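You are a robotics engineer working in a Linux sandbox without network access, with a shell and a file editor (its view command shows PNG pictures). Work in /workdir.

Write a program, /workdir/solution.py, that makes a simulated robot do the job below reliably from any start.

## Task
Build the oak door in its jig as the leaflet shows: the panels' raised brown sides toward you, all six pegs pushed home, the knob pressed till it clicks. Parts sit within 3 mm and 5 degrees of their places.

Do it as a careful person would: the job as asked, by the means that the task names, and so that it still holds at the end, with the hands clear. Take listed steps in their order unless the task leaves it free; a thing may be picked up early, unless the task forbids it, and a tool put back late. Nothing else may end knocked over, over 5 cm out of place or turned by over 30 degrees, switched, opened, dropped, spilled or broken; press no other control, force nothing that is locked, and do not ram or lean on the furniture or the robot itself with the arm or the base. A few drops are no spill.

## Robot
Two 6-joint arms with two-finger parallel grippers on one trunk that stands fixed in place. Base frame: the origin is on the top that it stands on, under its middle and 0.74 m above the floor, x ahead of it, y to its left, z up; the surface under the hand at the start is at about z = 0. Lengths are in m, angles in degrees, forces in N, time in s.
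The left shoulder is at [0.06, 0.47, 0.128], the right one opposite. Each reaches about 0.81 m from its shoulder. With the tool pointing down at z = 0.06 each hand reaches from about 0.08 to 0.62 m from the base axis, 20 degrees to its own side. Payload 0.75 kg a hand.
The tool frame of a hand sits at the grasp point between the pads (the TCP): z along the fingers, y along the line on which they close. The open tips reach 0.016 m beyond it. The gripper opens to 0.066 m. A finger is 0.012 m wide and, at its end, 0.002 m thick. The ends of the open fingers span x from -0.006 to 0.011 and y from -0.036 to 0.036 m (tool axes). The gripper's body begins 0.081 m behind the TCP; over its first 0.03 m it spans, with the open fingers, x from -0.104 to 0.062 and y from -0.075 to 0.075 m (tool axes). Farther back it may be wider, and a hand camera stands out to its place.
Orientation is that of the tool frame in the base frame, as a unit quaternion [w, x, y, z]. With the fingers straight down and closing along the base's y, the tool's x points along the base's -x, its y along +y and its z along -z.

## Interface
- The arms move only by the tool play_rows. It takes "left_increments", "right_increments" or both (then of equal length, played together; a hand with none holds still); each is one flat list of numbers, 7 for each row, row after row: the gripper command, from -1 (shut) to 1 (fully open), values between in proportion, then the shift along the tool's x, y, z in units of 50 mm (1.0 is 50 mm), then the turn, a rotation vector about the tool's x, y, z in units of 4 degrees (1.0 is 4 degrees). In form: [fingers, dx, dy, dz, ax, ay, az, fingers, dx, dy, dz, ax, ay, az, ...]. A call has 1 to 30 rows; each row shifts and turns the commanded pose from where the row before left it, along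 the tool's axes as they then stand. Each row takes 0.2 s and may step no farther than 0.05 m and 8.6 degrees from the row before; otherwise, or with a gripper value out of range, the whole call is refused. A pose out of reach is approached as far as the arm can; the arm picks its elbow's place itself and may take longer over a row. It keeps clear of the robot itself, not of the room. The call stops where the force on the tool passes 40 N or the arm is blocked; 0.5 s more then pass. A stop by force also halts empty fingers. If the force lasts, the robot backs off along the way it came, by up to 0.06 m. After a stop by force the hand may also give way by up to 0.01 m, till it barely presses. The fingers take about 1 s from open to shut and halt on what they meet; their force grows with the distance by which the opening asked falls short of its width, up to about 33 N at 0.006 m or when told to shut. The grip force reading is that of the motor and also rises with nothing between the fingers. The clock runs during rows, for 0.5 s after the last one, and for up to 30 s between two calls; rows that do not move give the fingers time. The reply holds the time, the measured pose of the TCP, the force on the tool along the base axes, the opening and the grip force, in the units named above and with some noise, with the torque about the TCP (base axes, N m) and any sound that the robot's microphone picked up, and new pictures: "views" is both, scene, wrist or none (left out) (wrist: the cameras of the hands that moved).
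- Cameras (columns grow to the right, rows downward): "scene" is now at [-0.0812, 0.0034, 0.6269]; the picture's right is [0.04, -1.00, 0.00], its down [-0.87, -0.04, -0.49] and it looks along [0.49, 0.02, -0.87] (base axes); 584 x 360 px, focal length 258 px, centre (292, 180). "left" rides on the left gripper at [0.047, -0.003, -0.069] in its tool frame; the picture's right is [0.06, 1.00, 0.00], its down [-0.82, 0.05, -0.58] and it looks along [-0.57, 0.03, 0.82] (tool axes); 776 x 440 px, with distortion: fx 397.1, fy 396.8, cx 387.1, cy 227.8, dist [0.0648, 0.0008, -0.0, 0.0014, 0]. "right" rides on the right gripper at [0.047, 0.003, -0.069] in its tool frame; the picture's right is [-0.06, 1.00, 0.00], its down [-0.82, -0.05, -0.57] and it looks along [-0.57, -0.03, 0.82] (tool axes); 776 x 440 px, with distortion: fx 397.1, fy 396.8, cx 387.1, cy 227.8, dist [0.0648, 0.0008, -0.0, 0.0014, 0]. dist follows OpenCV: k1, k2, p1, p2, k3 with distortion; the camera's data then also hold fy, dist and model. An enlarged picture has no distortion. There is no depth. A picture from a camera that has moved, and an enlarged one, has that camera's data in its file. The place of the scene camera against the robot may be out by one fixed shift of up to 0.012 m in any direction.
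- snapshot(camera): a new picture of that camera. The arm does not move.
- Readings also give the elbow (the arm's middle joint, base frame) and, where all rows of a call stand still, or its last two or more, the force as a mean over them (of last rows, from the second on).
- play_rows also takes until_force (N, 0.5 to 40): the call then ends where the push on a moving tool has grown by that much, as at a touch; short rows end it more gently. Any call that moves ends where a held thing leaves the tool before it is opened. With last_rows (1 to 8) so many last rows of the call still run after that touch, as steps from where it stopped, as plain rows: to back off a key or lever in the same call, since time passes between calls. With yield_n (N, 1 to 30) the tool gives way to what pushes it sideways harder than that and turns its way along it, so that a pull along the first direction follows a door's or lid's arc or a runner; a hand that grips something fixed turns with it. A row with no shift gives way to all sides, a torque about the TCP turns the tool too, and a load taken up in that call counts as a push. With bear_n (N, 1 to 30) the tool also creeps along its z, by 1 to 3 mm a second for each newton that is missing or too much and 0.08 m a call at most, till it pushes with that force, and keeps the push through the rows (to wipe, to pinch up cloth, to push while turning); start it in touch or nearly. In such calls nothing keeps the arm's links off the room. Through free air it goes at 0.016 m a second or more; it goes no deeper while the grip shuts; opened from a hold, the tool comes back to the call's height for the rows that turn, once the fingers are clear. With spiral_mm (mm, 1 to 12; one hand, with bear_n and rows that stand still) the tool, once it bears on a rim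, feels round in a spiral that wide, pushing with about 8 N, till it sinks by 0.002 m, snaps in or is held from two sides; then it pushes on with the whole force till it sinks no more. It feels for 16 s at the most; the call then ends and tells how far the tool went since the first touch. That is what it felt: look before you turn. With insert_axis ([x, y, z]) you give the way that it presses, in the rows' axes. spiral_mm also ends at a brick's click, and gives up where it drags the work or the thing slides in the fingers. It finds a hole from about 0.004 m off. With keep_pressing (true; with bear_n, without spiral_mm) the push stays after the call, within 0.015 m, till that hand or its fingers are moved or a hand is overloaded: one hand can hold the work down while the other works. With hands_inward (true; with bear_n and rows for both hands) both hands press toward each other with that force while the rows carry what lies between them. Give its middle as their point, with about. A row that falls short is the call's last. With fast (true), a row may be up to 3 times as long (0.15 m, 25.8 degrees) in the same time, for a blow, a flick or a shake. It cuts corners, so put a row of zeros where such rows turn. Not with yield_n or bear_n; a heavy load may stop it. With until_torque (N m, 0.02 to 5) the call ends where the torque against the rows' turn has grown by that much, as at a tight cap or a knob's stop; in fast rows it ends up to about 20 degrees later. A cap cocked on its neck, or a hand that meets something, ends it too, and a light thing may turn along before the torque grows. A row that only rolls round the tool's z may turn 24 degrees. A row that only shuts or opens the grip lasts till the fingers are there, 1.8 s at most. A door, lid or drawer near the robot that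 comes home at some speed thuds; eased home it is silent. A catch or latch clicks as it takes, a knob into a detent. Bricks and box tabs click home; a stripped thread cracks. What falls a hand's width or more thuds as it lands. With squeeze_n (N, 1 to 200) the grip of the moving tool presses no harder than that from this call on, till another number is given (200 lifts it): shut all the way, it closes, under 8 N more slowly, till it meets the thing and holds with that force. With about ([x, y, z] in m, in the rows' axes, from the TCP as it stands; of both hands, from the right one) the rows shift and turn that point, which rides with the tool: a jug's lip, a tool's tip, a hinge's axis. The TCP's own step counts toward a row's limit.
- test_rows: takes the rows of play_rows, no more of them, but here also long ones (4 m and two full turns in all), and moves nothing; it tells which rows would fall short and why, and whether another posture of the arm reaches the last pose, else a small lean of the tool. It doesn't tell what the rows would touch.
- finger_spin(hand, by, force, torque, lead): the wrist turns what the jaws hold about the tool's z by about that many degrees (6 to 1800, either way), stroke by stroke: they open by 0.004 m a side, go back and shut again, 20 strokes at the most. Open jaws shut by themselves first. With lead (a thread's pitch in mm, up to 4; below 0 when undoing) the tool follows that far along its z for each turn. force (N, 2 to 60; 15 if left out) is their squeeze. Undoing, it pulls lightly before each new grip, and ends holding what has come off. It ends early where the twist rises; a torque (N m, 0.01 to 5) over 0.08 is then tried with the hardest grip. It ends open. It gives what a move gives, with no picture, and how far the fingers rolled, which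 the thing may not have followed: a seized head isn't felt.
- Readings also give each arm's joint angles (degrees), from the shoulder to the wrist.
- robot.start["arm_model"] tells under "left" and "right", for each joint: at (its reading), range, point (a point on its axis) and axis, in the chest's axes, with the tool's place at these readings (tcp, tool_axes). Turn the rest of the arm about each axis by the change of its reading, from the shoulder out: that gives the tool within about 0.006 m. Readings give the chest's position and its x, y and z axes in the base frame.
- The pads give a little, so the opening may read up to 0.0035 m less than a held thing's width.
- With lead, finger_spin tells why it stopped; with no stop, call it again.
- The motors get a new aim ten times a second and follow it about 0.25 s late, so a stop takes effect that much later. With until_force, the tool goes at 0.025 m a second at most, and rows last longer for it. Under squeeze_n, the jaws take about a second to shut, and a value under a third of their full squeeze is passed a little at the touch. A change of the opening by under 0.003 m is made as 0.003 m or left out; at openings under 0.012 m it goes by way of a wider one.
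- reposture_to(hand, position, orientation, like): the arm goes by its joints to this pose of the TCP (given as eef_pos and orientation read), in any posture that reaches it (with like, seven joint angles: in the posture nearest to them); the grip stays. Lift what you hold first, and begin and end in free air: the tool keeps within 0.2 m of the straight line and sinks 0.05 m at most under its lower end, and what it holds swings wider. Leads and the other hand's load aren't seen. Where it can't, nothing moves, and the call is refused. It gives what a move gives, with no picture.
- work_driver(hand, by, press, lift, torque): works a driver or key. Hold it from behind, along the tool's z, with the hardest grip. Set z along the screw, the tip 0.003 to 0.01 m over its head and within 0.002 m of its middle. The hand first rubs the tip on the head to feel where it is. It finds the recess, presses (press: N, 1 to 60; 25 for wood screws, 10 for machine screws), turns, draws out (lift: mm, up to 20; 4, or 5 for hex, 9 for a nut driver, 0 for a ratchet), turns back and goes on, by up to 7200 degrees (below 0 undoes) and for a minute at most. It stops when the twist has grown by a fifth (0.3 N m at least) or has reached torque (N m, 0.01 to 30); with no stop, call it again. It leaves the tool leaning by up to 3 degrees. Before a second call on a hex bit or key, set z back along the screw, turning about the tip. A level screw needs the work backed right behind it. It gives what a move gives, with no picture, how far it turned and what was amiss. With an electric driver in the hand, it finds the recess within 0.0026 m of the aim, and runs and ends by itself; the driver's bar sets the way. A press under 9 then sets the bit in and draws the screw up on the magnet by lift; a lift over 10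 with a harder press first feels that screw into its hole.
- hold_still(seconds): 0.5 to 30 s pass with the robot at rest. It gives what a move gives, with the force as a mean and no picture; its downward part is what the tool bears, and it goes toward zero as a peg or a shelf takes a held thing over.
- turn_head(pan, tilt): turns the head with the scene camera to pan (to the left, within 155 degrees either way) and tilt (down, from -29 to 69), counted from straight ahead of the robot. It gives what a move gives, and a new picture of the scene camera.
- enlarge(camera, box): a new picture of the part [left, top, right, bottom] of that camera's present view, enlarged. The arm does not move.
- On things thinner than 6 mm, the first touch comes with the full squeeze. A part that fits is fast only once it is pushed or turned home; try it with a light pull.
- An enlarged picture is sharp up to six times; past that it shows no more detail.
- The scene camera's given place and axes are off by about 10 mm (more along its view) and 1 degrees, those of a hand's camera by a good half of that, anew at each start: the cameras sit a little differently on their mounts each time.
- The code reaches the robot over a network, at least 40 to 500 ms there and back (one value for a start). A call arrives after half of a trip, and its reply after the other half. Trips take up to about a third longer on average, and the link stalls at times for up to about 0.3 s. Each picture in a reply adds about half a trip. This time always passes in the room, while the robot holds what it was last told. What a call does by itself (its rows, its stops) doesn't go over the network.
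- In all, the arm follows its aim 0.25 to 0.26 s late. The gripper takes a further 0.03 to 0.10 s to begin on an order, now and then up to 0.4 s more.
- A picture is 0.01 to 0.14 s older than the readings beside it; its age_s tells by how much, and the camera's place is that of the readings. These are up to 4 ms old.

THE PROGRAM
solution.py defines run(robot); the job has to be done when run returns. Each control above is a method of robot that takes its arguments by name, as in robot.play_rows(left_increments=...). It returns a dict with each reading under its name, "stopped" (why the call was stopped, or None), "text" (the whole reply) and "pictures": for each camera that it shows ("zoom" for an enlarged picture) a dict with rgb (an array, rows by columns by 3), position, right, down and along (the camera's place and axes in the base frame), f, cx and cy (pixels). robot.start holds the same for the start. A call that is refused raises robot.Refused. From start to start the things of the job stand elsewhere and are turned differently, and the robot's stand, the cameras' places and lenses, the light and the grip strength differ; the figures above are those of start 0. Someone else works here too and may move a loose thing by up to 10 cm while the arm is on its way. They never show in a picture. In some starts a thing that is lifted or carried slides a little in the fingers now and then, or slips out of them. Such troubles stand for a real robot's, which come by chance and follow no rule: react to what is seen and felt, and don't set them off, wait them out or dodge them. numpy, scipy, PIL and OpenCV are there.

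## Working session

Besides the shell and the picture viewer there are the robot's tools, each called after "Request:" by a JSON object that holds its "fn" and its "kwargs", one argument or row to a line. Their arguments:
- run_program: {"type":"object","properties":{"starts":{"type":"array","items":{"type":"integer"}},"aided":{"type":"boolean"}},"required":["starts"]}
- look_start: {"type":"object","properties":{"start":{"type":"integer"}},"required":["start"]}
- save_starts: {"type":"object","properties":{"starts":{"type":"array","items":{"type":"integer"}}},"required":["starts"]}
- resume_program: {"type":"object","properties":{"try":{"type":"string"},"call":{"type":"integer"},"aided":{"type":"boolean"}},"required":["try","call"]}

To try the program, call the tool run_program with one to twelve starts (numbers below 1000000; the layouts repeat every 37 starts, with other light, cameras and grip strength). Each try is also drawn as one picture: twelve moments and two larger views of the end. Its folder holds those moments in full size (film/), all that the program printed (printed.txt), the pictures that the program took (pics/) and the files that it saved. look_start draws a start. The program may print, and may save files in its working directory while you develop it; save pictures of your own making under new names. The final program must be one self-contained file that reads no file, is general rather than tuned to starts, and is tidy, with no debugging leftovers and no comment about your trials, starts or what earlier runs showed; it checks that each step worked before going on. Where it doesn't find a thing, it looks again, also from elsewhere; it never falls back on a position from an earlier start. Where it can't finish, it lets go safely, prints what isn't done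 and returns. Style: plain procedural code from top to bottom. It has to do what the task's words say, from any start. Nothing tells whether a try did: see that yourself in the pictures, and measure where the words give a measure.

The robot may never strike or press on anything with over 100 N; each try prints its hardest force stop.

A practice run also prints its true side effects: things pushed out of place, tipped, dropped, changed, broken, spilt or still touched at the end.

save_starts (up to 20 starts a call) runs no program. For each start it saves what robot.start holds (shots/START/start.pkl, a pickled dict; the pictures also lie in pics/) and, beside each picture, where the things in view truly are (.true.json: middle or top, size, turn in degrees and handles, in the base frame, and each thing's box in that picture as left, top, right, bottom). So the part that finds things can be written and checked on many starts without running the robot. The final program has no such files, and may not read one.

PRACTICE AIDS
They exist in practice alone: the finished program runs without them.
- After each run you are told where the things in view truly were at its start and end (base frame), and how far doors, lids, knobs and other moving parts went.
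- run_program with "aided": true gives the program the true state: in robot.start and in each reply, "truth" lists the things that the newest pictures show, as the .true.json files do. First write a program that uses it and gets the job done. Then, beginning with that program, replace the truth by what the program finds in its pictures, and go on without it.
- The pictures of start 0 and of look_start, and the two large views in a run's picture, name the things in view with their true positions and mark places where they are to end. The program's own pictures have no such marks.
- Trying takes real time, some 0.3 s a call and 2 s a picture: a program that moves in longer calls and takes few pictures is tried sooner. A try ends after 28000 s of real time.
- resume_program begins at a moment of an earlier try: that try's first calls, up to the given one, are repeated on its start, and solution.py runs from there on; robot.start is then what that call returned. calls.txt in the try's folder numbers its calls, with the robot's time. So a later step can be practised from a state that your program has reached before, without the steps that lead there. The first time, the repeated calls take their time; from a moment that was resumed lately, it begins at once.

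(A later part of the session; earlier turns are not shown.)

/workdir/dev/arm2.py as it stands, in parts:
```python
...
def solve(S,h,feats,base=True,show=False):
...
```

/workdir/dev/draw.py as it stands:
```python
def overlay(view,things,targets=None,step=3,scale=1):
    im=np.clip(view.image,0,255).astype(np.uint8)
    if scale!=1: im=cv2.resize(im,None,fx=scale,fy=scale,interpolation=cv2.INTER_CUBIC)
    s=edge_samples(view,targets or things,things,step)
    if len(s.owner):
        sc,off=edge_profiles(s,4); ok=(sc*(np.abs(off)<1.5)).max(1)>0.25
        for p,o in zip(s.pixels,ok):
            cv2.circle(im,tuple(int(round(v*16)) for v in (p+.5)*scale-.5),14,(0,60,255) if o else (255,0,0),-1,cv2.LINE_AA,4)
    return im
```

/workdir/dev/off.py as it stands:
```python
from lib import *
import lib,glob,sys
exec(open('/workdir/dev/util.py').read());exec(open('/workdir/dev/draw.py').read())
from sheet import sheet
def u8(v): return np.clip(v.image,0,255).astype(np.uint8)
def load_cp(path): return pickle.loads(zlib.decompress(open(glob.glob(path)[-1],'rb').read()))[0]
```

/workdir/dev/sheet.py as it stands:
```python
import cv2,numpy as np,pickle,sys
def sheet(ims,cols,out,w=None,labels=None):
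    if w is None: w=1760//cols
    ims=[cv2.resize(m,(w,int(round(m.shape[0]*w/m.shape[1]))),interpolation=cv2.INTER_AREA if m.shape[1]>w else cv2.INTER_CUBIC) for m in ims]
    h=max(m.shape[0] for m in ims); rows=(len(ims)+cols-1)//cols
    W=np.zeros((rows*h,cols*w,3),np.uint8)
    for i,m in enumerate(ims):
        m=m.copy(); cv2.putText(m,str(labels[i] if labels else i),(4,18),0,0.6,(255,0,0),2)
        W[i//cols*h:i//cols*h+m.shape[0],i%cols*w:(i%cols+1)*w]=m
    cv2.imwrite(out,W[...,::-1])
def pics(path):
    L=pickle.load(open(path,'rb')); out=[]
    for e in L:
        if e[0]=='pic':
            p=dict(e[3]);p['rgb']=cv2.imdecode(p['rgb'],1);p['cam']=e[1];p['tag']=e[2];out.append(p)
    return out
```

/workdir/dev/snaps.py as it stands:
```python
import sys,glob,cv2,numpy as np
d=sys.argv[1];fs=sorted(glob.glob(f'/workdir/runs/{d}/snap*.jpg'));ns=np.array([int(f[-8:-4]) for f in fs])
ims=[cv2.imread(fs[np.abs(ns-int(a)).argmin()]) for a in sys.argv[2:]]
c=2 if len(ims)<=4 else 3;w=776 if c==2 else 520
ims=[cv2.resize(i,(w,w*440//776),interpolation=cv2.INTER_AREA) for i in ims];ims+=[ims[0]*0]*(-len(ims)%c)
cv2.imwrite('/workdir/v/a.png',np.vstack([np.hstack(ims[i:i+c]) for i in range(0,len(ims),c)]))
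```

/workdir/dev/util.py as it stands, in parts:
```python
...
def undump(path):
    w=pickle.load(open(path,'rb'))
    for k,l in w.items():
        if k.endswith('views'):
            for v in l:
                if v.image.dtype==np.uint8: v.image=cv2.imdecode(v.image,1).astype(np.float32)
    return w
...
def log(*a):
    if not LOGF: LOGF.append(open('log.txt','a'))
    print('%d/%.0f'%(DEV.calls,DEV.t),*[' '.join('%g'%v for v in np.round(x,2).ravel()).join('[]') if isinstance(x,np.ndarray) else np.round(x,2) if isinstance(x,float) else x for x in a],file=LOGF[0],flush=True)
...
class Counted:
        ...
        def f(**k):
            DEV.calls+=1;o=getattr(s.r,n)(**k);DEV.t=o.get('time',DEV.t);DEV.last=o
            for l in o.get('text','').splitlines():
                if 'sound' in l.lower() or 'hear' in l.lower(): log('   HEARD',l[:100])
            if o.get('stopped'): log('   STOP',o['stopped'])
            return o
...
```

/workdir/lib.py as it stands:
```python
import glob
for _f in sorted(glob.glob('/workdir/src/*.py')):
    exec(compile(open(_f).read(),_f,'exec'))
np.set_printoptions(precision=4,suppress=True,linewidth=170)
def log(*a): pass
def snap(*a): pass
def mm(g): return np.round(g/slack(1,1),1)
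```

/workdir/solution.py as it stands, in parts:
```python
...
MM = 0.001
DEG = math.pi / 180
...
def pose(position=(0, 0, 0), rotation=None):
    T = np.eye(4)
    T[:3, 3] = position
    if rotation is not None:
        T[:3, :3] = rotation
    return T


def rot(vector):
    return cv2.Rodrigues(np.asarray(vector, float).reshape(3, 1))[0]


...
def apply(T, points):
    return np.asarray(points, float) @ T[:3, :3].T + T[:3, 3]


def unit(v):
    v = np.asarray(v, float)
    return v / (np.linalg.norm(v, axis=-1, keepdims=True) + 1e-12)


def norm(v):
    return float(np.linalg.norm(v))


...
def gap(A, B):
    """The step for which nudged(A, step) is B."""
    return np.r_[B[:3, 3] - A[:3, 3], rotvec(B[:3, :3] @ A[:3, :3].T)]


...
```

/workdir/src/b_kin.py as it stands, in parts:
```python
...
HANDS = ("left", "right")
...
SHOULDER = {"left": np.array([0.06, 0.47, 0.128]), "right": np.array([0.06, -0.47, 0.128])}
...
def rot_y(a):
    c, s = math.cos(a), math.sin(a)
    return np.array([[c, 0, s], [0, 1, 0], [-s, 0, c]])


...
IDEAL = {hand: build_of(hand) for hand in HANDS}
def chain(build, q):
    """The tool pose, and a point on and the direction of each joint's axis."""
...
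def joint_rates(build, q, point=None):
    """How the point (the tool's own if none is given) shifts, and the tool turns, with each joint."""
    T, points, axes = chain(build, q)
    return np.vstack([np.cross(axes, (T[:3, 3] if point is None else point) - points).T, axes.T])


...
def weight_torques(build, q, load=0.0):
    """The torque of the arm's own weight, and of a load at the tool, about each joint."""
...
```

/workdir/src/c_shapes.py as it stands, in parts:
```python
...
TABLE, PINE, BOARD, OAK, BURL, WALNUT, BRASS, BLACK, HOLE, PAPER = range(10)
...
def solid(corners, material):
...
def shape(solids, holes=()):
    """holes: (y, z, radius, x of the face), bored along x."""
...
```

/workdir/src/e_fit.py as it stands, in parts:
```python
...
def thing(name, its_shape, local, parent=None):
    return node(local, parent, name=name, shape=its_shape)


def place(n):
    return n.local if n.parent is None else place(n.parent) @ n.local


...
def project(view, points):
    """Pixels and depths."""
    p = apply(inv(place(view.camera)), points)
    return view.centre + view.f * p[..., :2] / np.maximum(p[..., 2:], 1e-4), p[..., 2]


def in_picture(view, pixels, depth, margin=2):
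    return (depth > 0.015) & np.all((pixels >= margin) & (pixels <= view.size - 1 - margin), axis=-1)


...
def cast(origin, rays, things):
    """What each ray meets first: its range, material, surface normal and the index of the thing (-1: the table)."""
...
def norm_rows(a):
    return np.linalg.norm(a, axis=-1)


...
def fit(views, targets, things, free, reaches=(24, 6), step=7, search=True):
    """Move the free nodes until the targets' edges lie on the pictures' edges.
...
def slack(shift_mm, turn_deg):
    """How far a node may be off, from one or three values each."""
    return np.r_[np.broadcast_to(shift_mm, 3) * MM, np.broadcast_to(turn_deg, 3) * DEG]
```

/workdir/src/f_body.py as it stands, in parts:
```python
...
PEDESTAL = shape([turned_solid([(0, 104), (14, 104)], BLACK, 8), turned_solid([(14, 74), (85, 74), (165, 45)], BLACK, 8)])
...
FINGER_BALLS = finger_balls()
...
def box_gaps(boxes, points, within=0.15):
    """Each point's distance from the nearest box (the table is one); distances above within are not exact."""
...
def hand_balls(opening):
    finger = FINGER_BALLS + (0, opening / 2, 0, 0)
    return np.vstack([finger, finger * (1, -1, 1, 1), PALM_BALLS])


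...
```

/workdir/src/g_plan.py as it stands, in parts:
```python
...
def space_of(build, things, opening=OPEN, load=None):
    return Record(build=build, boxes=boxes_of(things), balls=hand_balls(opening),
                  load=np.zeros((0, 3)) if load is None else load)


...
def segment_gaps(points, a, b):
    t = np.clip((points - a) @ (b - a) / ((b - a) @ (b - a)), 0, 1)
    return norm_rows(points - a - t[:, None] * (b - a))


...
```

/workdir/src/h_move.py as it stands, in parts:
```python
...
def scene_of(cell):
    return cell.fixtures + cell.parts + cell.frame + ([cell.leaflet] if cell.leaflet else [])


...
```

View /workdir/v/a.png

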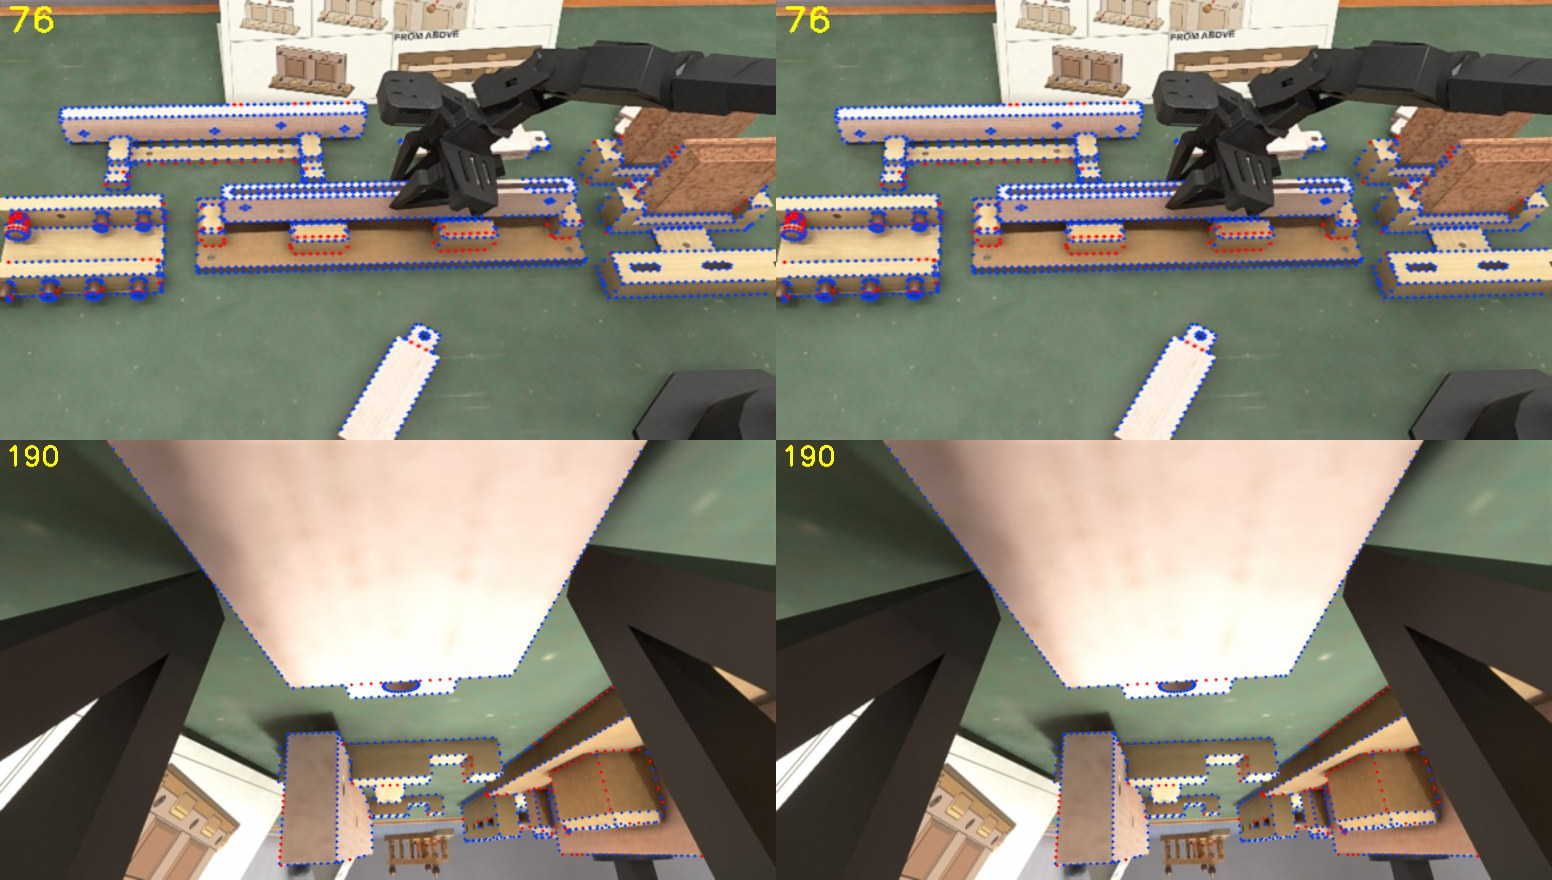

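```bash
cd /workdir && cut -c1-160 runs/015_start24/log.txt | head -8; wc -l runs/015_start24/log.txt; ./py - <<'E'
from off import *
import collections,re
R=pickle.load(open('runs/015_start24/tests.pkl','rb'))
print(collections.Counter(re.findall(r'\(row \d+: ([^;]*);',' '.join(r[2]['text'] for r in R))))
cell=load_cp('runs/014_start24/cp_start*')
for h,way,r in R:
    m=re.search(r'fall short: row (\d+)',r['text'])
    if m:
        k=int(m.group(1))-1;q=way[k];arm=cell.arms[h]
        T,P,_=chain(IDEAL[h],q)
        ped=thing('',PEDESTAL,pose(SHOULDER[h]*(1,1,0),rot_y(-90*DEG)))
        sp=space_of(IDEAL[h],[ped]);b=sp.balls;e=apply(T,b[:,:3])
        sp.boxes.middles[0,2]=-3
        g=box_gaps(sp.boxes,e)-b[:,3];u=segment_gaps(e,P[1],P[2])-b[:,3]
        if np.random.rand()<0.45: print(h[0],np.round(q/DEG),'ped',round(g.min()/MM),np.round(b[g.argmin(),:3]/MM),'up',round(u.min()/MM),np.round(b[u.argmin(),:3]/MM))
E
```

```text
3/192 view right [0.98 -0.19 -0.04]
6/197 view right [0.82 -0.38 -0.43]
9/201 view right [0.54 -0.47 -0.7]
12/205 view right [0.05 -0.77 -0.64]
15/209 view right [-0.2 -0.41 -0.89]
18/214 view right [-0.68 -0.26 -0.68]
21/220 view right [0.28 0.3 -0.91]
24/226 view right [-0.01 0.89 -0.46]
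23 runs/015_start24/log.txt
Counter({"the arm would meet the robot's body": 65})
l [  2.  11. 141. -28.  82. -39.] ped 9 [-1. 34. 15.] up 110 [ 18.  60. -99.]
l [ -65.   38.  127. -117.   81.  144.] ped 112 [   0.    0. -130.] up 233 [   0.    0. -200.]
r [ 82. -14. 143.  -1.  74.  82.] ped 26 [-14. -49. -38.] up 98 [ 14. -51. -52.]
l [ 38. -27. 147. -12.  68.  96.] ped -2 [ 18. -60. -99.] up 94 [ 18. -60. -99.]
l [ 109.   22.  134.  -23.  109. -140.] ped 25 [ -1. -34.  15.] up 110 [ -78.    8. -114.]
l [-64. -27. 146.  -6. 106. -10.] ped -39 [-1. 34. 15.] up 20 [ 8. 34. 15.]
r [  36.  -19.  145.  -15.  101. -114.] ped -14 [-5. 38.  2.] up 62 [-12.  46. -28.]
l [ 36. -10. 143. -16. 112. -19.] ped -21 [-1. 34. 15.] up 32 [ 8. 34. 15.]
r [ 87.  -5. 155. -44.  96.  81.] ped -23 [ 50.   0. -72.] up 69 [ 50.   0. -72.]
l [ 12.  18. 145. -44.  85. 138.] ped 28 [ 11. -46. -28.] up 107 [-16. -60. -99.]
r [-102.  -46.  155.   56.  120.   87.] ped -4 [ -78.    8. -114.] up 39 [ -78.   -8. -114.]
l [   8.  -14.  143.  -12.   84. -141.] ped 26 [ -78.   -8. -114.] up 91 [ -78.    8. -114.]
l [ 15. -24. 145.  -2. 102. -44.] ped -37 [-1. 34. 15.] up 26 [ 8. 34. 15.]
r [ 58.  12. 152. -51.  81. 108.] ped 14 [ 18. -60. -99.] up 92 [ 18. -60. -99.]
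l [-83.  16. 145.  36.  79. 125.] ped -8 [ -8.  41. -11.] up 89 [ -78.   -8. -114.]
r [ -6.  -0. 136. -19. 100.  64.] ped 10 [  9. -36.   7.] up 107 [  9. -36.   7.]
l [ 42.  11. 134. -21.  97.   9.] ped 29 [ 11.  46. -28.] up 123 [ 8. 34. 15.]
l [-45. -43. 148.  -8.  95.  58.] ped -25 [  9. -39.  -4.] up 48 [  9. -38.   2.]
r [ 56.   5. 133.   6. 107. -96.] ped -4 [ 8. 34. 15.] up 71 [ 8. 34. 15.]
l [ 75. -44. 148.   9.  92. -39.] ped -25 [ 10.  41. -11.] up 63 [ 9. 39. -4.]
r [ 40. -16. 158.  53.  78.  10.] ped -8 [ 18. -60. -99.] up 66 [ 18. -60. -99.]
l [ 63. -31. 147.   5.  84.  83.] ped -26 [-14. -49. -38.] up 56 [ -4. -46. -28.]
r [-24. -40. 152. -20.  70.  98.] ped -23 [ 14. -51. -70.] up 67 [ 18. -60. -99.]
l [  59.   -4.  136.   -8.   86. -102.] ped 12 [-6. 39. -4.] up 113 [-14.  49. -38.]
l [-33.  -4. 137.  11.  87. -12.] ped 29 [  8. -34.  15.] up 118 [ 50.   0. -72.]
l [-46. -39. 161.  55.  61. 148.] ped -24 [ -78.    8. -114.] up 54 [ -78.    8. -114.]
l [  4. -40. 149.   2.  77.  54.] ped -12 [ 14. -51. -52.] up 64 [ 14. -51. -52.]
l [ 80.  12. 136. -15. 100. -36.] ped -9 [ 8. 34. 15.] up 81 [ 8. 34. 15.]
r [   5.  -11.  148.  -29.   96. -109.] ped -3 [-14.  49. -38.] up 74 [ -78.    8. -114.]
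l [-43. -29. 147.   6.  96. -96.] ped -46 [ 8. 34. 15.] up 26 [ 8. 35. 11.]
r [-14.   1. 138. -11.  87.  32.] ped 18 [  8. -34.  15.] up 119 [ 50.   0. -72.]
```

```bash
cd /workdir && cat > dev/selfc.py <<'E'
from off import *
import re
from scipy.optimize import differential_evolution
R=pickle.load(open('runs/015_start24/tests.pkl','rb'))
ok,bad=[],[]
for h,way,r in R:
    m=re.search(r'fall short: row ([\d, ]+)',r['text']);ks=[int(k)-1 for k in m.group(1).split(',')] if m else []
    if ks: bad.append((h,way[ks[0]]));ok+=[(h,q) for q in way[max(0,ks[0]-3):ks[0]]]
    else: ok+=[(h,way[-1]),(h,way[-6])]
bad+=[('left',np.array(q)*DEG) for q in ([-93,3,147,42,80,75],[-58.5,14,142,51,80,104],[-94,4,146,34,87,84])]
def balls(h,q):
    T,P,_=chain(IDEAL[h],q);b=hand_balls(0.04);p=apply(T,b[:,:3])-SHOULDER[h]*(1,1,0)
    if h=='left': p=p*(1,-1,1)
    return np.column_stack([p,b[:,3]])
O=np.array([balls(*s) for s in ok]);B=np.array([balls(*s) for s in bad]);nf=2*len(FINGER_BALLS)
groups={'fing':range(nf),'palm':range(nf,nf+12),'wrist':range(nf+12,nf+15),'motor':range(nf+15,nf+18),'cam':range(nf+18,nf+20)}
if __name__=='__main__':
  def d(X,idx,H): 
    X=X[:,list(idx)];r=np.hypot(X[...,0],X[...,1]);return (np.hypot(r,np.maximum(X[...,2]-H,0))-X[...,3]).min(1)/MM
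  for g,idx in groups.items(): print(g,'ok lowest',np.round(np.sort(d(O,idx,0.12))[[0,1,2,4,8,16,32]]))
  D=np.column_stack([d(B,idx,0.12) for idx in groups.values()])
  for k in np.argsort(-D[:,1:].min(1))[:16]:
    i=nf+np.argmin(np.hypot(B[k,nf:,0],B[k,nf:,1])-B[k,nf:,3]);print(k,np.round(D[k]),np.round(bad[k][1]/DEG),np.round(B[k,i]/MM))
  print(np.round(np.sort(D[:,1:].min(1))))
E
./py dev/selfc.py
```

```text
fing ok lowest [36. 39. 45. 48. 55. 64. 72.]
palm ok lowest [64. 66. 68. 70. 73. 81. 95.]
wrist ok lowest [ 85.  90.  91.  97. 104. 109. 116.]
motor ok lowest [ 58.  58.  58.  61.  73.  98. 118.]
cam ok lowest [ 61.  64.  66.  71.  75.  85. 106.]
1 [349. 305. 272. 349. 358.] [ -65.   38.  127. -117.   81.  144.] [129. 282.  36.  38.]
23 [107. 193. 211. 190. 196.] [   8.   25.  128.  -10.  106. -149.] [209. -53. 158.  28.]
6 [ 92. 178. 199. 193. 181.] [ -55.   17.  131.   -4.  107. -108.] [ 103. -161.  177.   21.]
17 [116. 183. 211. 235. 165.] [-64.  23. 129.  16.  96.  -8.] [101. 147. 116.  14.]
36 [ 84. 160. 190. 198. 163.] [ 31.  17. 133.  -6. 100. 104.] [157. -83. 159.  21.]
39 [ 83. 169. 190. 204. 160.] [ 56.   5. 133.   6. 107. -96.] [109. 131. 206.  21.]
4 [107. 158. 188. 159. 190.] [ 109.   22.  134.  -23.  109. -140.] [ -83. -165.  149.   28.]
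32 [115. 163. 194. 225. 149.] [ 42.  11. 134. -21.  97.   9.] [141. -77. 150.  14.]
50 [120. 147. 190. 173. 195.] [  59.   -4.  136.   -8.   86. -102.] [  88. -124.  192.   21.]
56 [ 85. 145. 179. 185. 155.] [ 80.  12. 136. -15. 100. -36.] [  16. -161.  160.   21.]
27 [ 57. 144. 160. 159. 145.] [-22.  -9. 140.  -6. 111. -92.] [114. -41. 243.  21.]
38 [ 55. 146. 163. 169. 142.] [-54. -21. 139.   7. 119. 129.] [ 84. -60. 284.  21.]
28 [110. 163. 184. 216. 134.] [ -6.  -0. 136. -19. 100.  64.] [144. -12. 155.  14.]
55 [104. 157. 181. 216. 132.] [-89.   4. 137.  13.  88.  -3.] [  30. -140.  145.   14.]
30 [125. 130. 179. 175. 185.] [ -32.   -7.  139.   13.   78. -122.] [124. -70. 172.  21.]
52 [115. 162. 181. 219. 129.] [-33.  -4. 137.  11.  87. -12.] [123.  60. 162.  14.]
[ 52.  57.  58.  60.  61.  67.  68.  68.  69.  70.  73.  78.  78.  84.  85.  87.  87.  87.  94.  95.  96.  96.  96.  97.  98.  99. 100. 101. 104. 104. 105. 105. 105.
 106. 106. 106. 108. 109. 110. 111. 112. 115. 116. 116. 116. 117. 118. 118. 120. 122. 122. 127. 129. 130. 132. 134. 142. 144. 145. 147. 149. 158. 160. 160. 165. 178.
 190. 272.]
```

```bash
cd /workdir && sed -i 's/hand_balls(0.04)/hand_balls(0.066)/' dev/selfc.py && ./py - <<'E'
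from selfc import *
def gapm(X,p):
    # cylinder + box
    R1,H1,cx,cy,hx,hy,H2=p
    r=np.hypot(X[...,0],X[...,1]);a=np.hypot(np.maximum(r-R1,0),np.maximum(X[...,2]-H1,0))
    o=np.maximum(np.abs(X[...,:2]-(cx,cy))-(hx,hy),0);b=np.sqrt((o**2).sum(-1)+np.maximum(X[...,2]-H2,0)**2)
    return (np.minimum(a,b)-X[...,3]).min(1)
near=np.argsort((np.hypot(O[...,0],O[...,1])-O[...,3]).min(1))[:500];On=O[near]
Bk=np.delete(B,1,0)
def cost(p):
    m=p[-1];return np.minimum(np.maximum(gapm(Bk,p[:-1])-m+0.002,0),0.03).sum()*2+np.minimum(np.maximum(m-gapm(On,p[:-1]),0),0.03).sum()
r=differential_evolution(cost,[(0.0,0.1),(0.05,0.25),(-.05,.05),(-.1,.1),(0.02,.15),(0.02,.2),(0.0,.2),(0,0.05)],maxiter=40,popsize=8,seed=0)
p=r.x;print(np.round(p/MM),r.fun)
print(np.round(np.sort(gapm(Bk,p[:-1]))/MM));print(np.round(np.sort(gapm(On,p[:-1]))/MM)[:40])
print('real',np.round(gapm(B[-3:],p[:-1])/MM))
for k in (-3,-2,-1):
    i=np.argmin(np.hypot(B[k,:,0],B[k,:,1])-B[k,:,3]);print(np.round(B[k,i]/MM),np.round(hand_balls(.066)[i]/MM))
E
```

```text
[  9. 149. -18.   2.  92.  64.  61.  35.] 0.3139188012686158
[ 9.  9. 10. 11. 16. 16. 17. 17. 19. 21. 21. 21. 22. 23. 23. 23. 24. 24. 25. 26. 26. 26. 26. 26. 26. 26. 27. 28. 29. 29. 29. 30. 30. 30. 30. 30. 31. 31. 31. 31. 31. 31.
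 32. 32. 32. 33. 33. 33. 33. 33. 33. 34. 34. 34. 35. 35. 35. 35. 36. 36. 36. 39. 39. 40. 45. 47. 50.]
[19. 23. 25. 26. 26. 28. 28. 28. 28. 28. 29. 30. 30. 31. 31. 31. 31. 32. 32. 32. 33. 33. 33. 33. 33. 33. 33. 33. 33. 34. 34. 35. 35. 35. 35. 35. 36. 36. 36. 36.]
real [47. 30. 45.]
[ 43. 122. 145.  21.] [-16. -60. -99.  21.]
[ 95. 111.  95.  28.] [ -78.   -8. -114.   28.]
[ 58.  95. 130.  13.] [-18. -51. -52.  13.]
```

```bash
cd /workdir && ./py - <<'E'
from off import *
for run in sorted(glob.glob('runs/014_start*')):
  M=pickle.load(open(f'{run}/moves.pkl','rb'))
  for hand in HANDS:
    X=[];Y=[];G=[]
    for c,h,q0,q,cm,w,l,lead in M:
        if h==hand and np.abs(cm[-1]-q).max()<2*DEG and c<590:
            X.append(joint_rates(IDEAL[h],q).T@w);Y.append((cm[-1]-q)/DEG);G.append(weight_torques(IDEAL[h],q))
    X,Y,G=map(np.array,(X,Y,G));out=[]
    if len(X)<40: continue
    for j in range(6):
        A=np.column_stack([-X[:,j],-G[:,j],np.ones(len(X))]);k=np.linalg.lstsq(A,Y[:,j],rcond=None)[0]
        out.append('%.3f/%.2f(%.2f)'%(k[0],k[1] if j else 0,np.std(Y[:,j]-A@k)))
    print(run[-2:],hand[0],len(X),*out)
w=undump('runs/015_start24/geo.pkl');V=w['views']
ims=[cv2.resize(u8(v),(388,220),interpolation=cv2.INTER_AREA) for v in V[1::2]]
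for i,im in enumerate(ims): cv2.putText(im,str(2*i+1),(4,20),0,0.7,(255,255,0),2)
ims+=[ims[0]*0]*(-len(ims)%4)
cv2.imwrite('v/a.png',np.vstack([np.hstack(ims[i:i+4]) for i in range(0,len(ims),4)])[...,::-1])
E
```

```text
14 r 161 0.088/0.00(0.12) 0.133/0.17(0.23) 0.039/-0.13(0.23) 0.500/0.41(0.21) 0.368/0.71(0.25) 0.440/2.56(0.23)
16 l 181 0.018/0.00(0.18) 0.201/0.15(0.24) 0.117/-0.32(0.24) 0.108/0.95(0.20) 0.028/1.16(0.19) 0.439/-11.99(0.29)
16 r 127 0.015/0.00(0.12) 0.009/0.19(0.32) -0.008/0.06(0.51) 0.273/1.00(0.18) 0.106/0.27(0.31) 1.082/4.65(0.22)
18 l 133 0.301/0.00(0.21) 0.039/0.17(0.23) 0.044/-0.20(0.34) 0.646/0.56(0.20) 0.266/0.90(0.27) 2.089/-0.44(0.30)
18 r 177 0.030/0.00(0.16) 0.077/0.12(0.30) 0.015/0.21(0.29) 0.137/0.92(0.18) 0.076/-0.23(0.20) 0.765/1.52(0.24)
24 l 107 0.055/0.00(0.18) 0.101/0.15(0.22) 0.113/0.13(0.21) 0.585/0.27(0.19) 0.113/0.41(0.21) 1.060/-1.98(0.27)
24 r 150 0.030/0.00(0.15) 0.076/0.17(0.23) 0.073/0.51(0.27) 0.488/0.38(0.20) 0.079/-0.06(0.20) 2.683/3.06(0.26)
```

View /workdir/v/a.png

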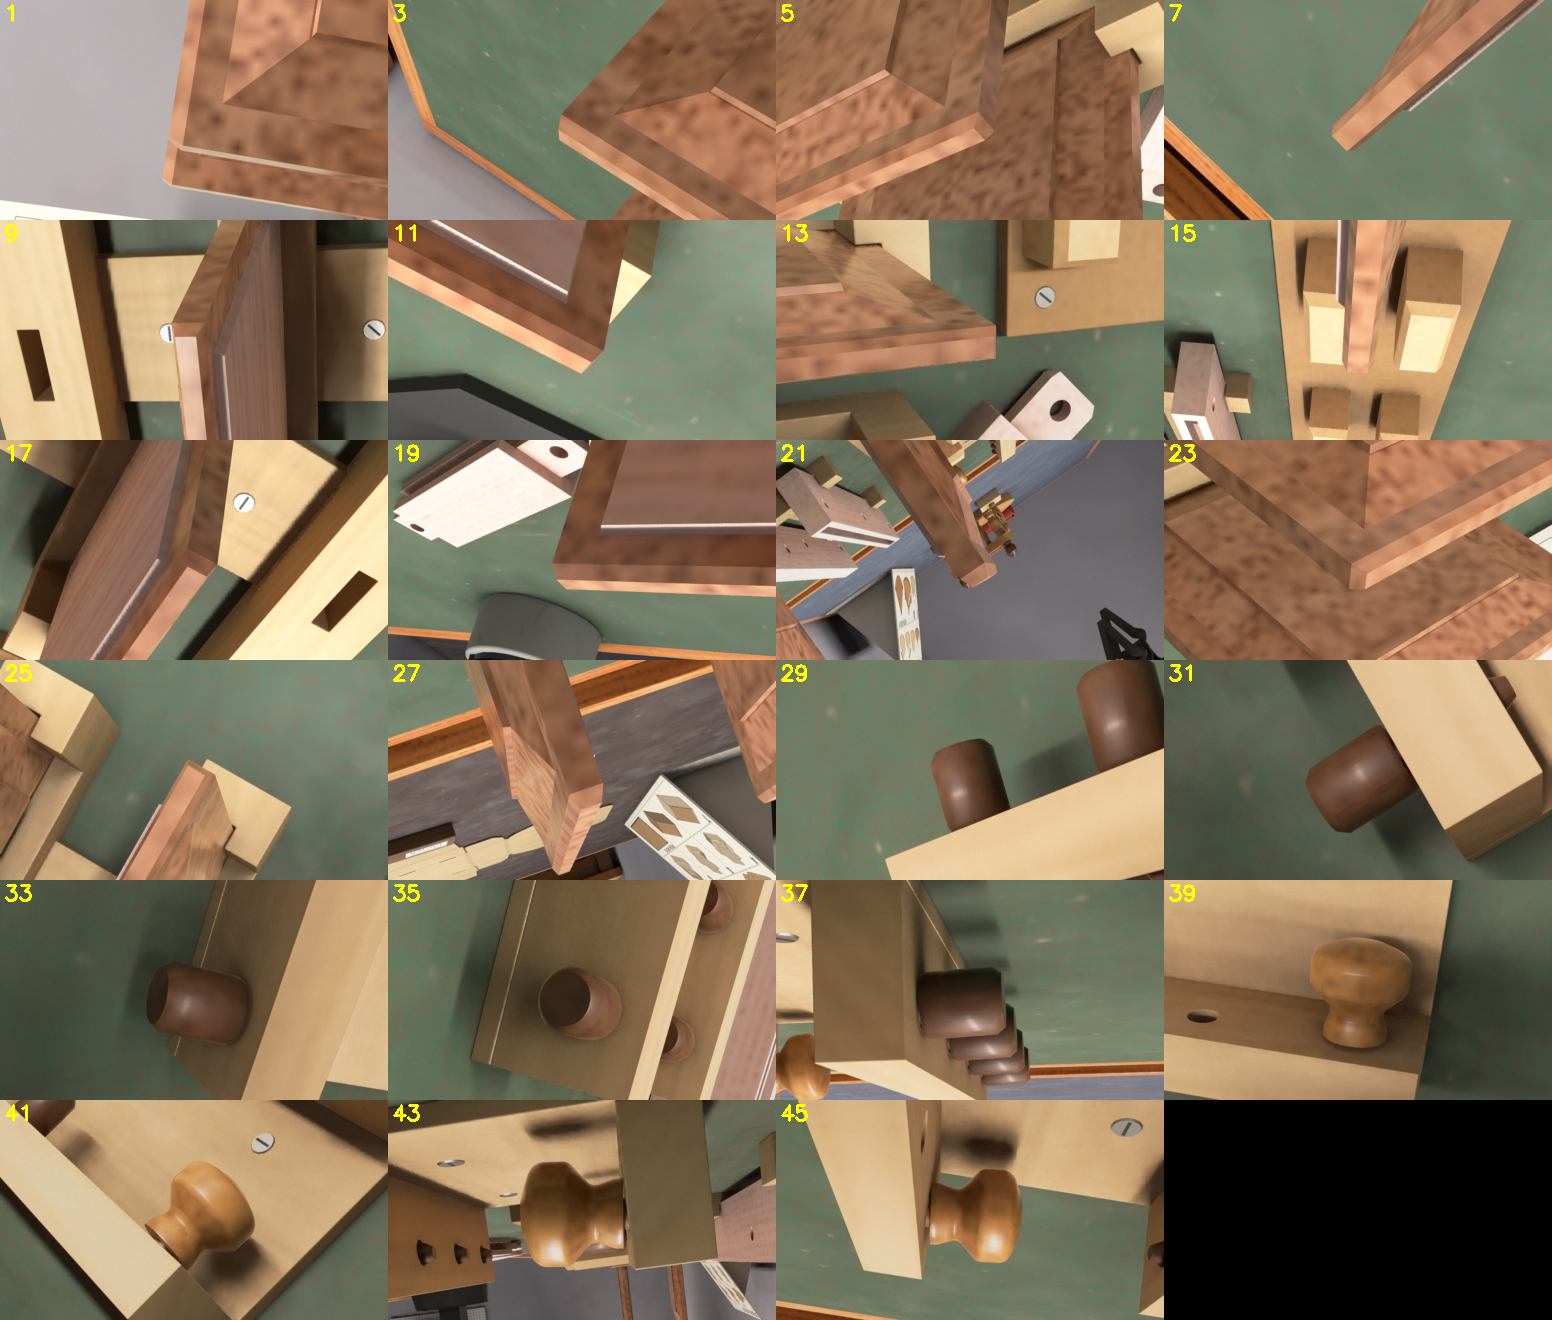

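```bash
cd /workdir && cat > dev/pgeo.py <<'E'
from off import *
w=undump('runs/015_start24/geo.pkl');cell=w['cell'];V=w['views'][1:28:2];part=cell.panels[0]
fit(w['views'][0:28:2],[part],scene_of(cell),[(part,slack(1.5,1))],(8,4),6)
names='t cx cy cz y1 z1 x2 y2 z2 x3 d3 x4 y4 z4 x5 d5'.split()
p=np.array([3,2,63.2,67.5,54,60.5,7.5,38,44.5,8.5,0.5,4.4,54,60.5,5.0,0.5])
def rings(p):
    t,cx,cy,cz,y1,z1,x2,y2,z2,x3,d3,x4,y4,z4,x5,d5=p
    X=lambda x,y,z:np.array([(x,-y,-z),(x,y,-z),(x,y,z),(x,-y,z)])
    Z=lambda x,y,z:np.array([(-x,-y,z),(x,-y,z),(x,y,z),(-x,y,z)])
    return [[Z(cx,cy,-70.5),Z(t,64,-cz),Z(t,64,cz),Z(cx,cy,70.5)],[X(-t,y1,z1),X(-x2,y2,z2)],[X(-x2,y2,z2),X(-x3,y2-d3,z2-d3)],[X(t,y4,z4),X(x4,y4,z4),X(x5,y4-d5,z4-d5)]]
def pts(p):
    E=[]
    for rs in rings(p):
        for r in rs: E+=[(r[i],r[(i+1)%4]) for i in range(4)]
        for a,b in zip(rs,rs[1:]): E+=list(zip(a,b))
    E=np.array(E)*MM
    if not hasattr(pts,'n'): pts.n=[max(3,int(norm(b-a)/0.0015)) for a,b in E]
    return (np.vstack([a+((np.arange(n)+.5)/n)[:,None]*(b-a) for (a,b),n in zip(E,pts.n)]),np.vstack([np.tile(unit(b-a),(n,1)) for (a,b),n in zip(E,pts.n)]))
off=np.zeros((len(V),2));p0=p.copy()
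for it,reach in enumerate((9,7,6,5,4,3,3,3)):
    part.shape=shape([solid(np.vstack(rs),BURL) for rs in rings(p)])
    P,Tn=pts(p);dP=[(pts(p+0.01*np.eye(len(p))[i])[0]-P)/0.01 for i in range(len(p))];T=place(part);A=[];b=[];ims=[]
    for vi,v in enumerate(V):
        W=apply(T,P);px,d=project(v,W);eye=place(v.camera)[:3,3];px0=px.copy();px=px+off[vi]
        k=np.flatnonzero(in_picture(v,px,d,12));r=cast(eye,unit(W[k]-eye),scene_of(cell)+v.blockers)[0];k=k[r>norm_rows(W[k]-eye)-0.3*MM]
        al=unit(project(v,W[k]+Tn[k]@T[:3,:3].T*1e-4)[0]-px0[k]);ac=al[:,::-1]*(-1,1)
        st=np.arange(-reach-1,reach+2);line=px[k][:,None]+st[None,:,None]*ac[:,None]
        c=sum(cv2.remap(v.image,(line+j*al[:,None]).astype(np.float32),None,cv2.INTER_LINEAR) for j in range(-8,9,2))/9
        g=norm_rows(np.log(c[:,2:]+14)-np.log(c[:,:-2]+14));gw=g*np.exp(-0.5*(st[1:-1]/reach*1.3)**2);m=gw.argmax(1);ok=(m>0)&(m<2*reach)&(g.max(1)>0.07)
        m=np.clip(m,1,2*reach-1);i=np.arange(len(m));o=st[1:-1][m]+np.clip(0.5*(g[i,m+1]-g[i,m-1])/np.maximum(2*g[i,m]-g[i,m-1]-g[i,m+1],1e-6),-1,1)
        J=np.zeros((len(k),len(p)+6+2*len(V)))
        D=[x[k] for x in dP]+[np.tile(e*MM,(len(k),1)) for e in np.eye(3)]+[np.cross(e*DEG,P[k]) for e in np.eye(3)]
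        for j,x in enumerate(D): J[:,j]=((project(v,W[k]+x@T[:3,:3].T*0.01)[0]-px0[k])*ac).sum(1)/0.01
        J[:,len(D)+2*vi:len(D)+2*vi+2]=ac;wt=ok/(1+(o/(0.4*reach))**2)*0.3
        A.append(J*wt[:,None]);b.append(o*wt)
        im=u8(v).copy()
        for q in px[k]: cv2.circle(im,tuple(int(round(u*16)) for u in q),14,(0,60,255),-1,cv2.LINE_AA,4)
        ims.append(im)
    A=np.vstack(A);b=np.concatenate(b);pr=np.r_[[1/1.0]*len(p),[1/1.]*6,[1/4.]*(2*len(V))]
    x=np.linalg.solve(A.T@A+np.diag(pr**2),A.T@b-pr**2*np.r_[p-p0,np.zeros(6),off.ravel()])
    p=p+x[:len(p)];part.local=part.local@pose(x[len(p):len(p)+3]*MM,rot(x[len(p)+3:len(p)+6]*DEG));off+=x[len(p)+6:].reshape(-1,2)
print(dict(zip(names,np.round(p,2).tolist())));print(np.round(off.T));print(np.round(gap(place(cell.fixtures[3])@pose((0,0,0.0795)),place(part))/slack(1,1),2))
cv2.imwrite('v/a.png',np.vstack([np.hstack([ims[i] for i in r]) for r in ((2,8),(10,13))])[...,::-1])
E
./py dev/pgeo.py
```

```text
{'t': 3.21, 'cx': 2.04, 'cy': 62.64, 'cz': 67.45, 'y1': 54.5, 'z1': 60.95, 'x2': 7.35, 'y2': 36.95, 'z2': 44.29, 'x3': 9.05, 'd3': -1.08, 'x4': 4.66, 'y4': 54.1, 'z4': 60.43, 'x5': 5.26, 'd5': 0.44}
[[ 6.  1.  3.  4. -2.  3.  6.  6.  2.  1. -0.  0.  3.  1.]
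 [-2. -0. -1. -2. -4.  0. -2.  2.  1.  2. -2.  1. -0. -0.]]
[ 0.17 -0.28  0.43 -0.04 -0.11 -0.13]
```

View /workdir/v/a.png

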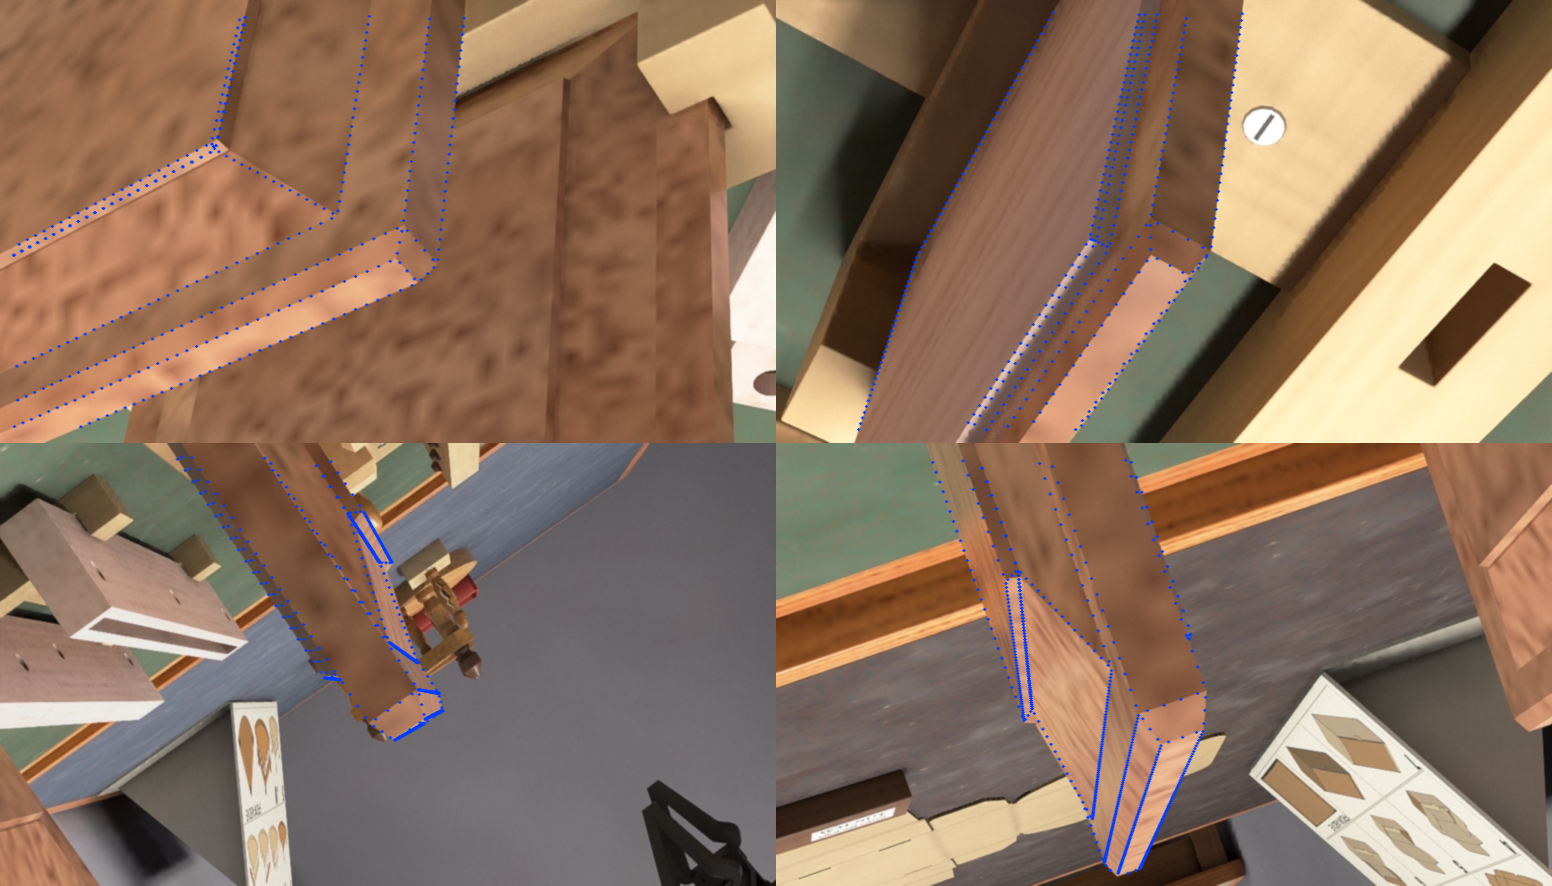

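```bash
cd /workdir && awk -F/ '($1>=260 && $1<=350)' runs/014_start24/log.txt | grep -E "stopped|lined|PLAN|HEARD|SETB" | cut -c1-70 | paste - - | cut -c1-150; echo; awk -F/ '($1>=398 && $1<=590)' runs/014_start16/log.txt | grep -E "stopped" | cut -c1-50 | paste - - -; awk -F/ '($1>=333 && $1<=398)' runs/014_start16/log.txt | grep -E "stopped|shut|at grip|seated" | cut -c1-60 | paste - -; ./py dev/snaps.py 014_start24 267 268 341 342
```

```text
262/563  lined up [0.1 -0.5 -0.1 -0.6 0 0.3]	266/568  stopped 132.49 [0.81 -0.38 -0.36]
272/577  lined up [-0.2 0.2 0.2 -0.1 0 0.2]	276/581  stopped 132.43 [0.17 -0.68 -0.53]
282/590  lined up [-0.2 -0.1 -1 -0.4 0 -0]	285/592  stopped 132.66 [1.16 -1.64 -0.29]
291/601  lined up [-1 -0.5 1 -0.3 -0 0.2]	295/605  stopped 132.58 [-1.35 -1.44 -0.31]
301/614  lined up [-0.4 -0.8 0.2 0 -0.2 -0.1]	305/618  stopped 132.4 [-0.4 -1.36 -0.46]
311/627  lined up [-0.1 0.1 -1.7 0.1 0.1 -0]	314/629  stopped 132.64 [3.12 -1.52 -0.41]
320/638  lined up [-0 -0.2 1.2 -0.3 0.2 0.2]	336/669  stopped 15.83 [-1.99 1.78 -1.12]
339/672  lined up [-1.8 1.2 -4.4 -0.3 0.8 -0.3]	342/676  stopped 17.86 [-1.22 2.21 -0.73]
344/686 SETBACK the panel 1 won't go home	345/687 PLAN panel 1 right bay True 1.55 grip 0 [-1.5 -27 35] tool z [
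346/692    HEARD heard: thud, thud	

426/714  stopped 133.09 [-1.68 0.21 -0.31]	436/725  stopped 133.0 [-1.04 0.12 -0.2]	445/734  stopped 137.0 [0.48 -0.59 -0.17]
455/745  stopped 135.24 [-4.01 -2.6 -0.17]	464/755  stopped 138.47 [-2.24 -0.85 -0.42]	474/766  stopped 132.94 [1.89 -0.23 -0.04]
484/777  stopped 129.54 [-4.73 -1.44 -0.01]	493/787  stopped 133.04 [-1.69 0.32 -0.44]	509/806  stopped 133.22 [-1.56 0.66 -0.69]
519/817  stopped 133.04 [-3.09 0.97 -0.15]	529/828  stopped 133.44 [1.17 1.23 -0.59]	539/839  stopped 133.79 [-2.67 0.24 -0.27]
549/850  stopped 132.12 [-0.6 0.75 -0.16]	559/861  stopped 132.52 [2.66 0.13 -0.3]	580/894  stopped 9.31 [-2.89 1.97 -0.54]
341/578   at grip [0.7 -0.3 1 -0.4 0.1 -0.6]	343/580   shut 13.5
358/608   at grip [0.9 -0.4 -0.4 -0.3 0.2 0.1]	360/610   shut 13.5
390/663  stopped -0.48 [-0.26 0.27 -0.16]	393/664  seated 0.84 [-2.2 -0.6 -0.8 0.6 1.2 0]
397/668  seated 0.81 [-1.7 -0.9 -1.4 0 0.8 0.1]	
```

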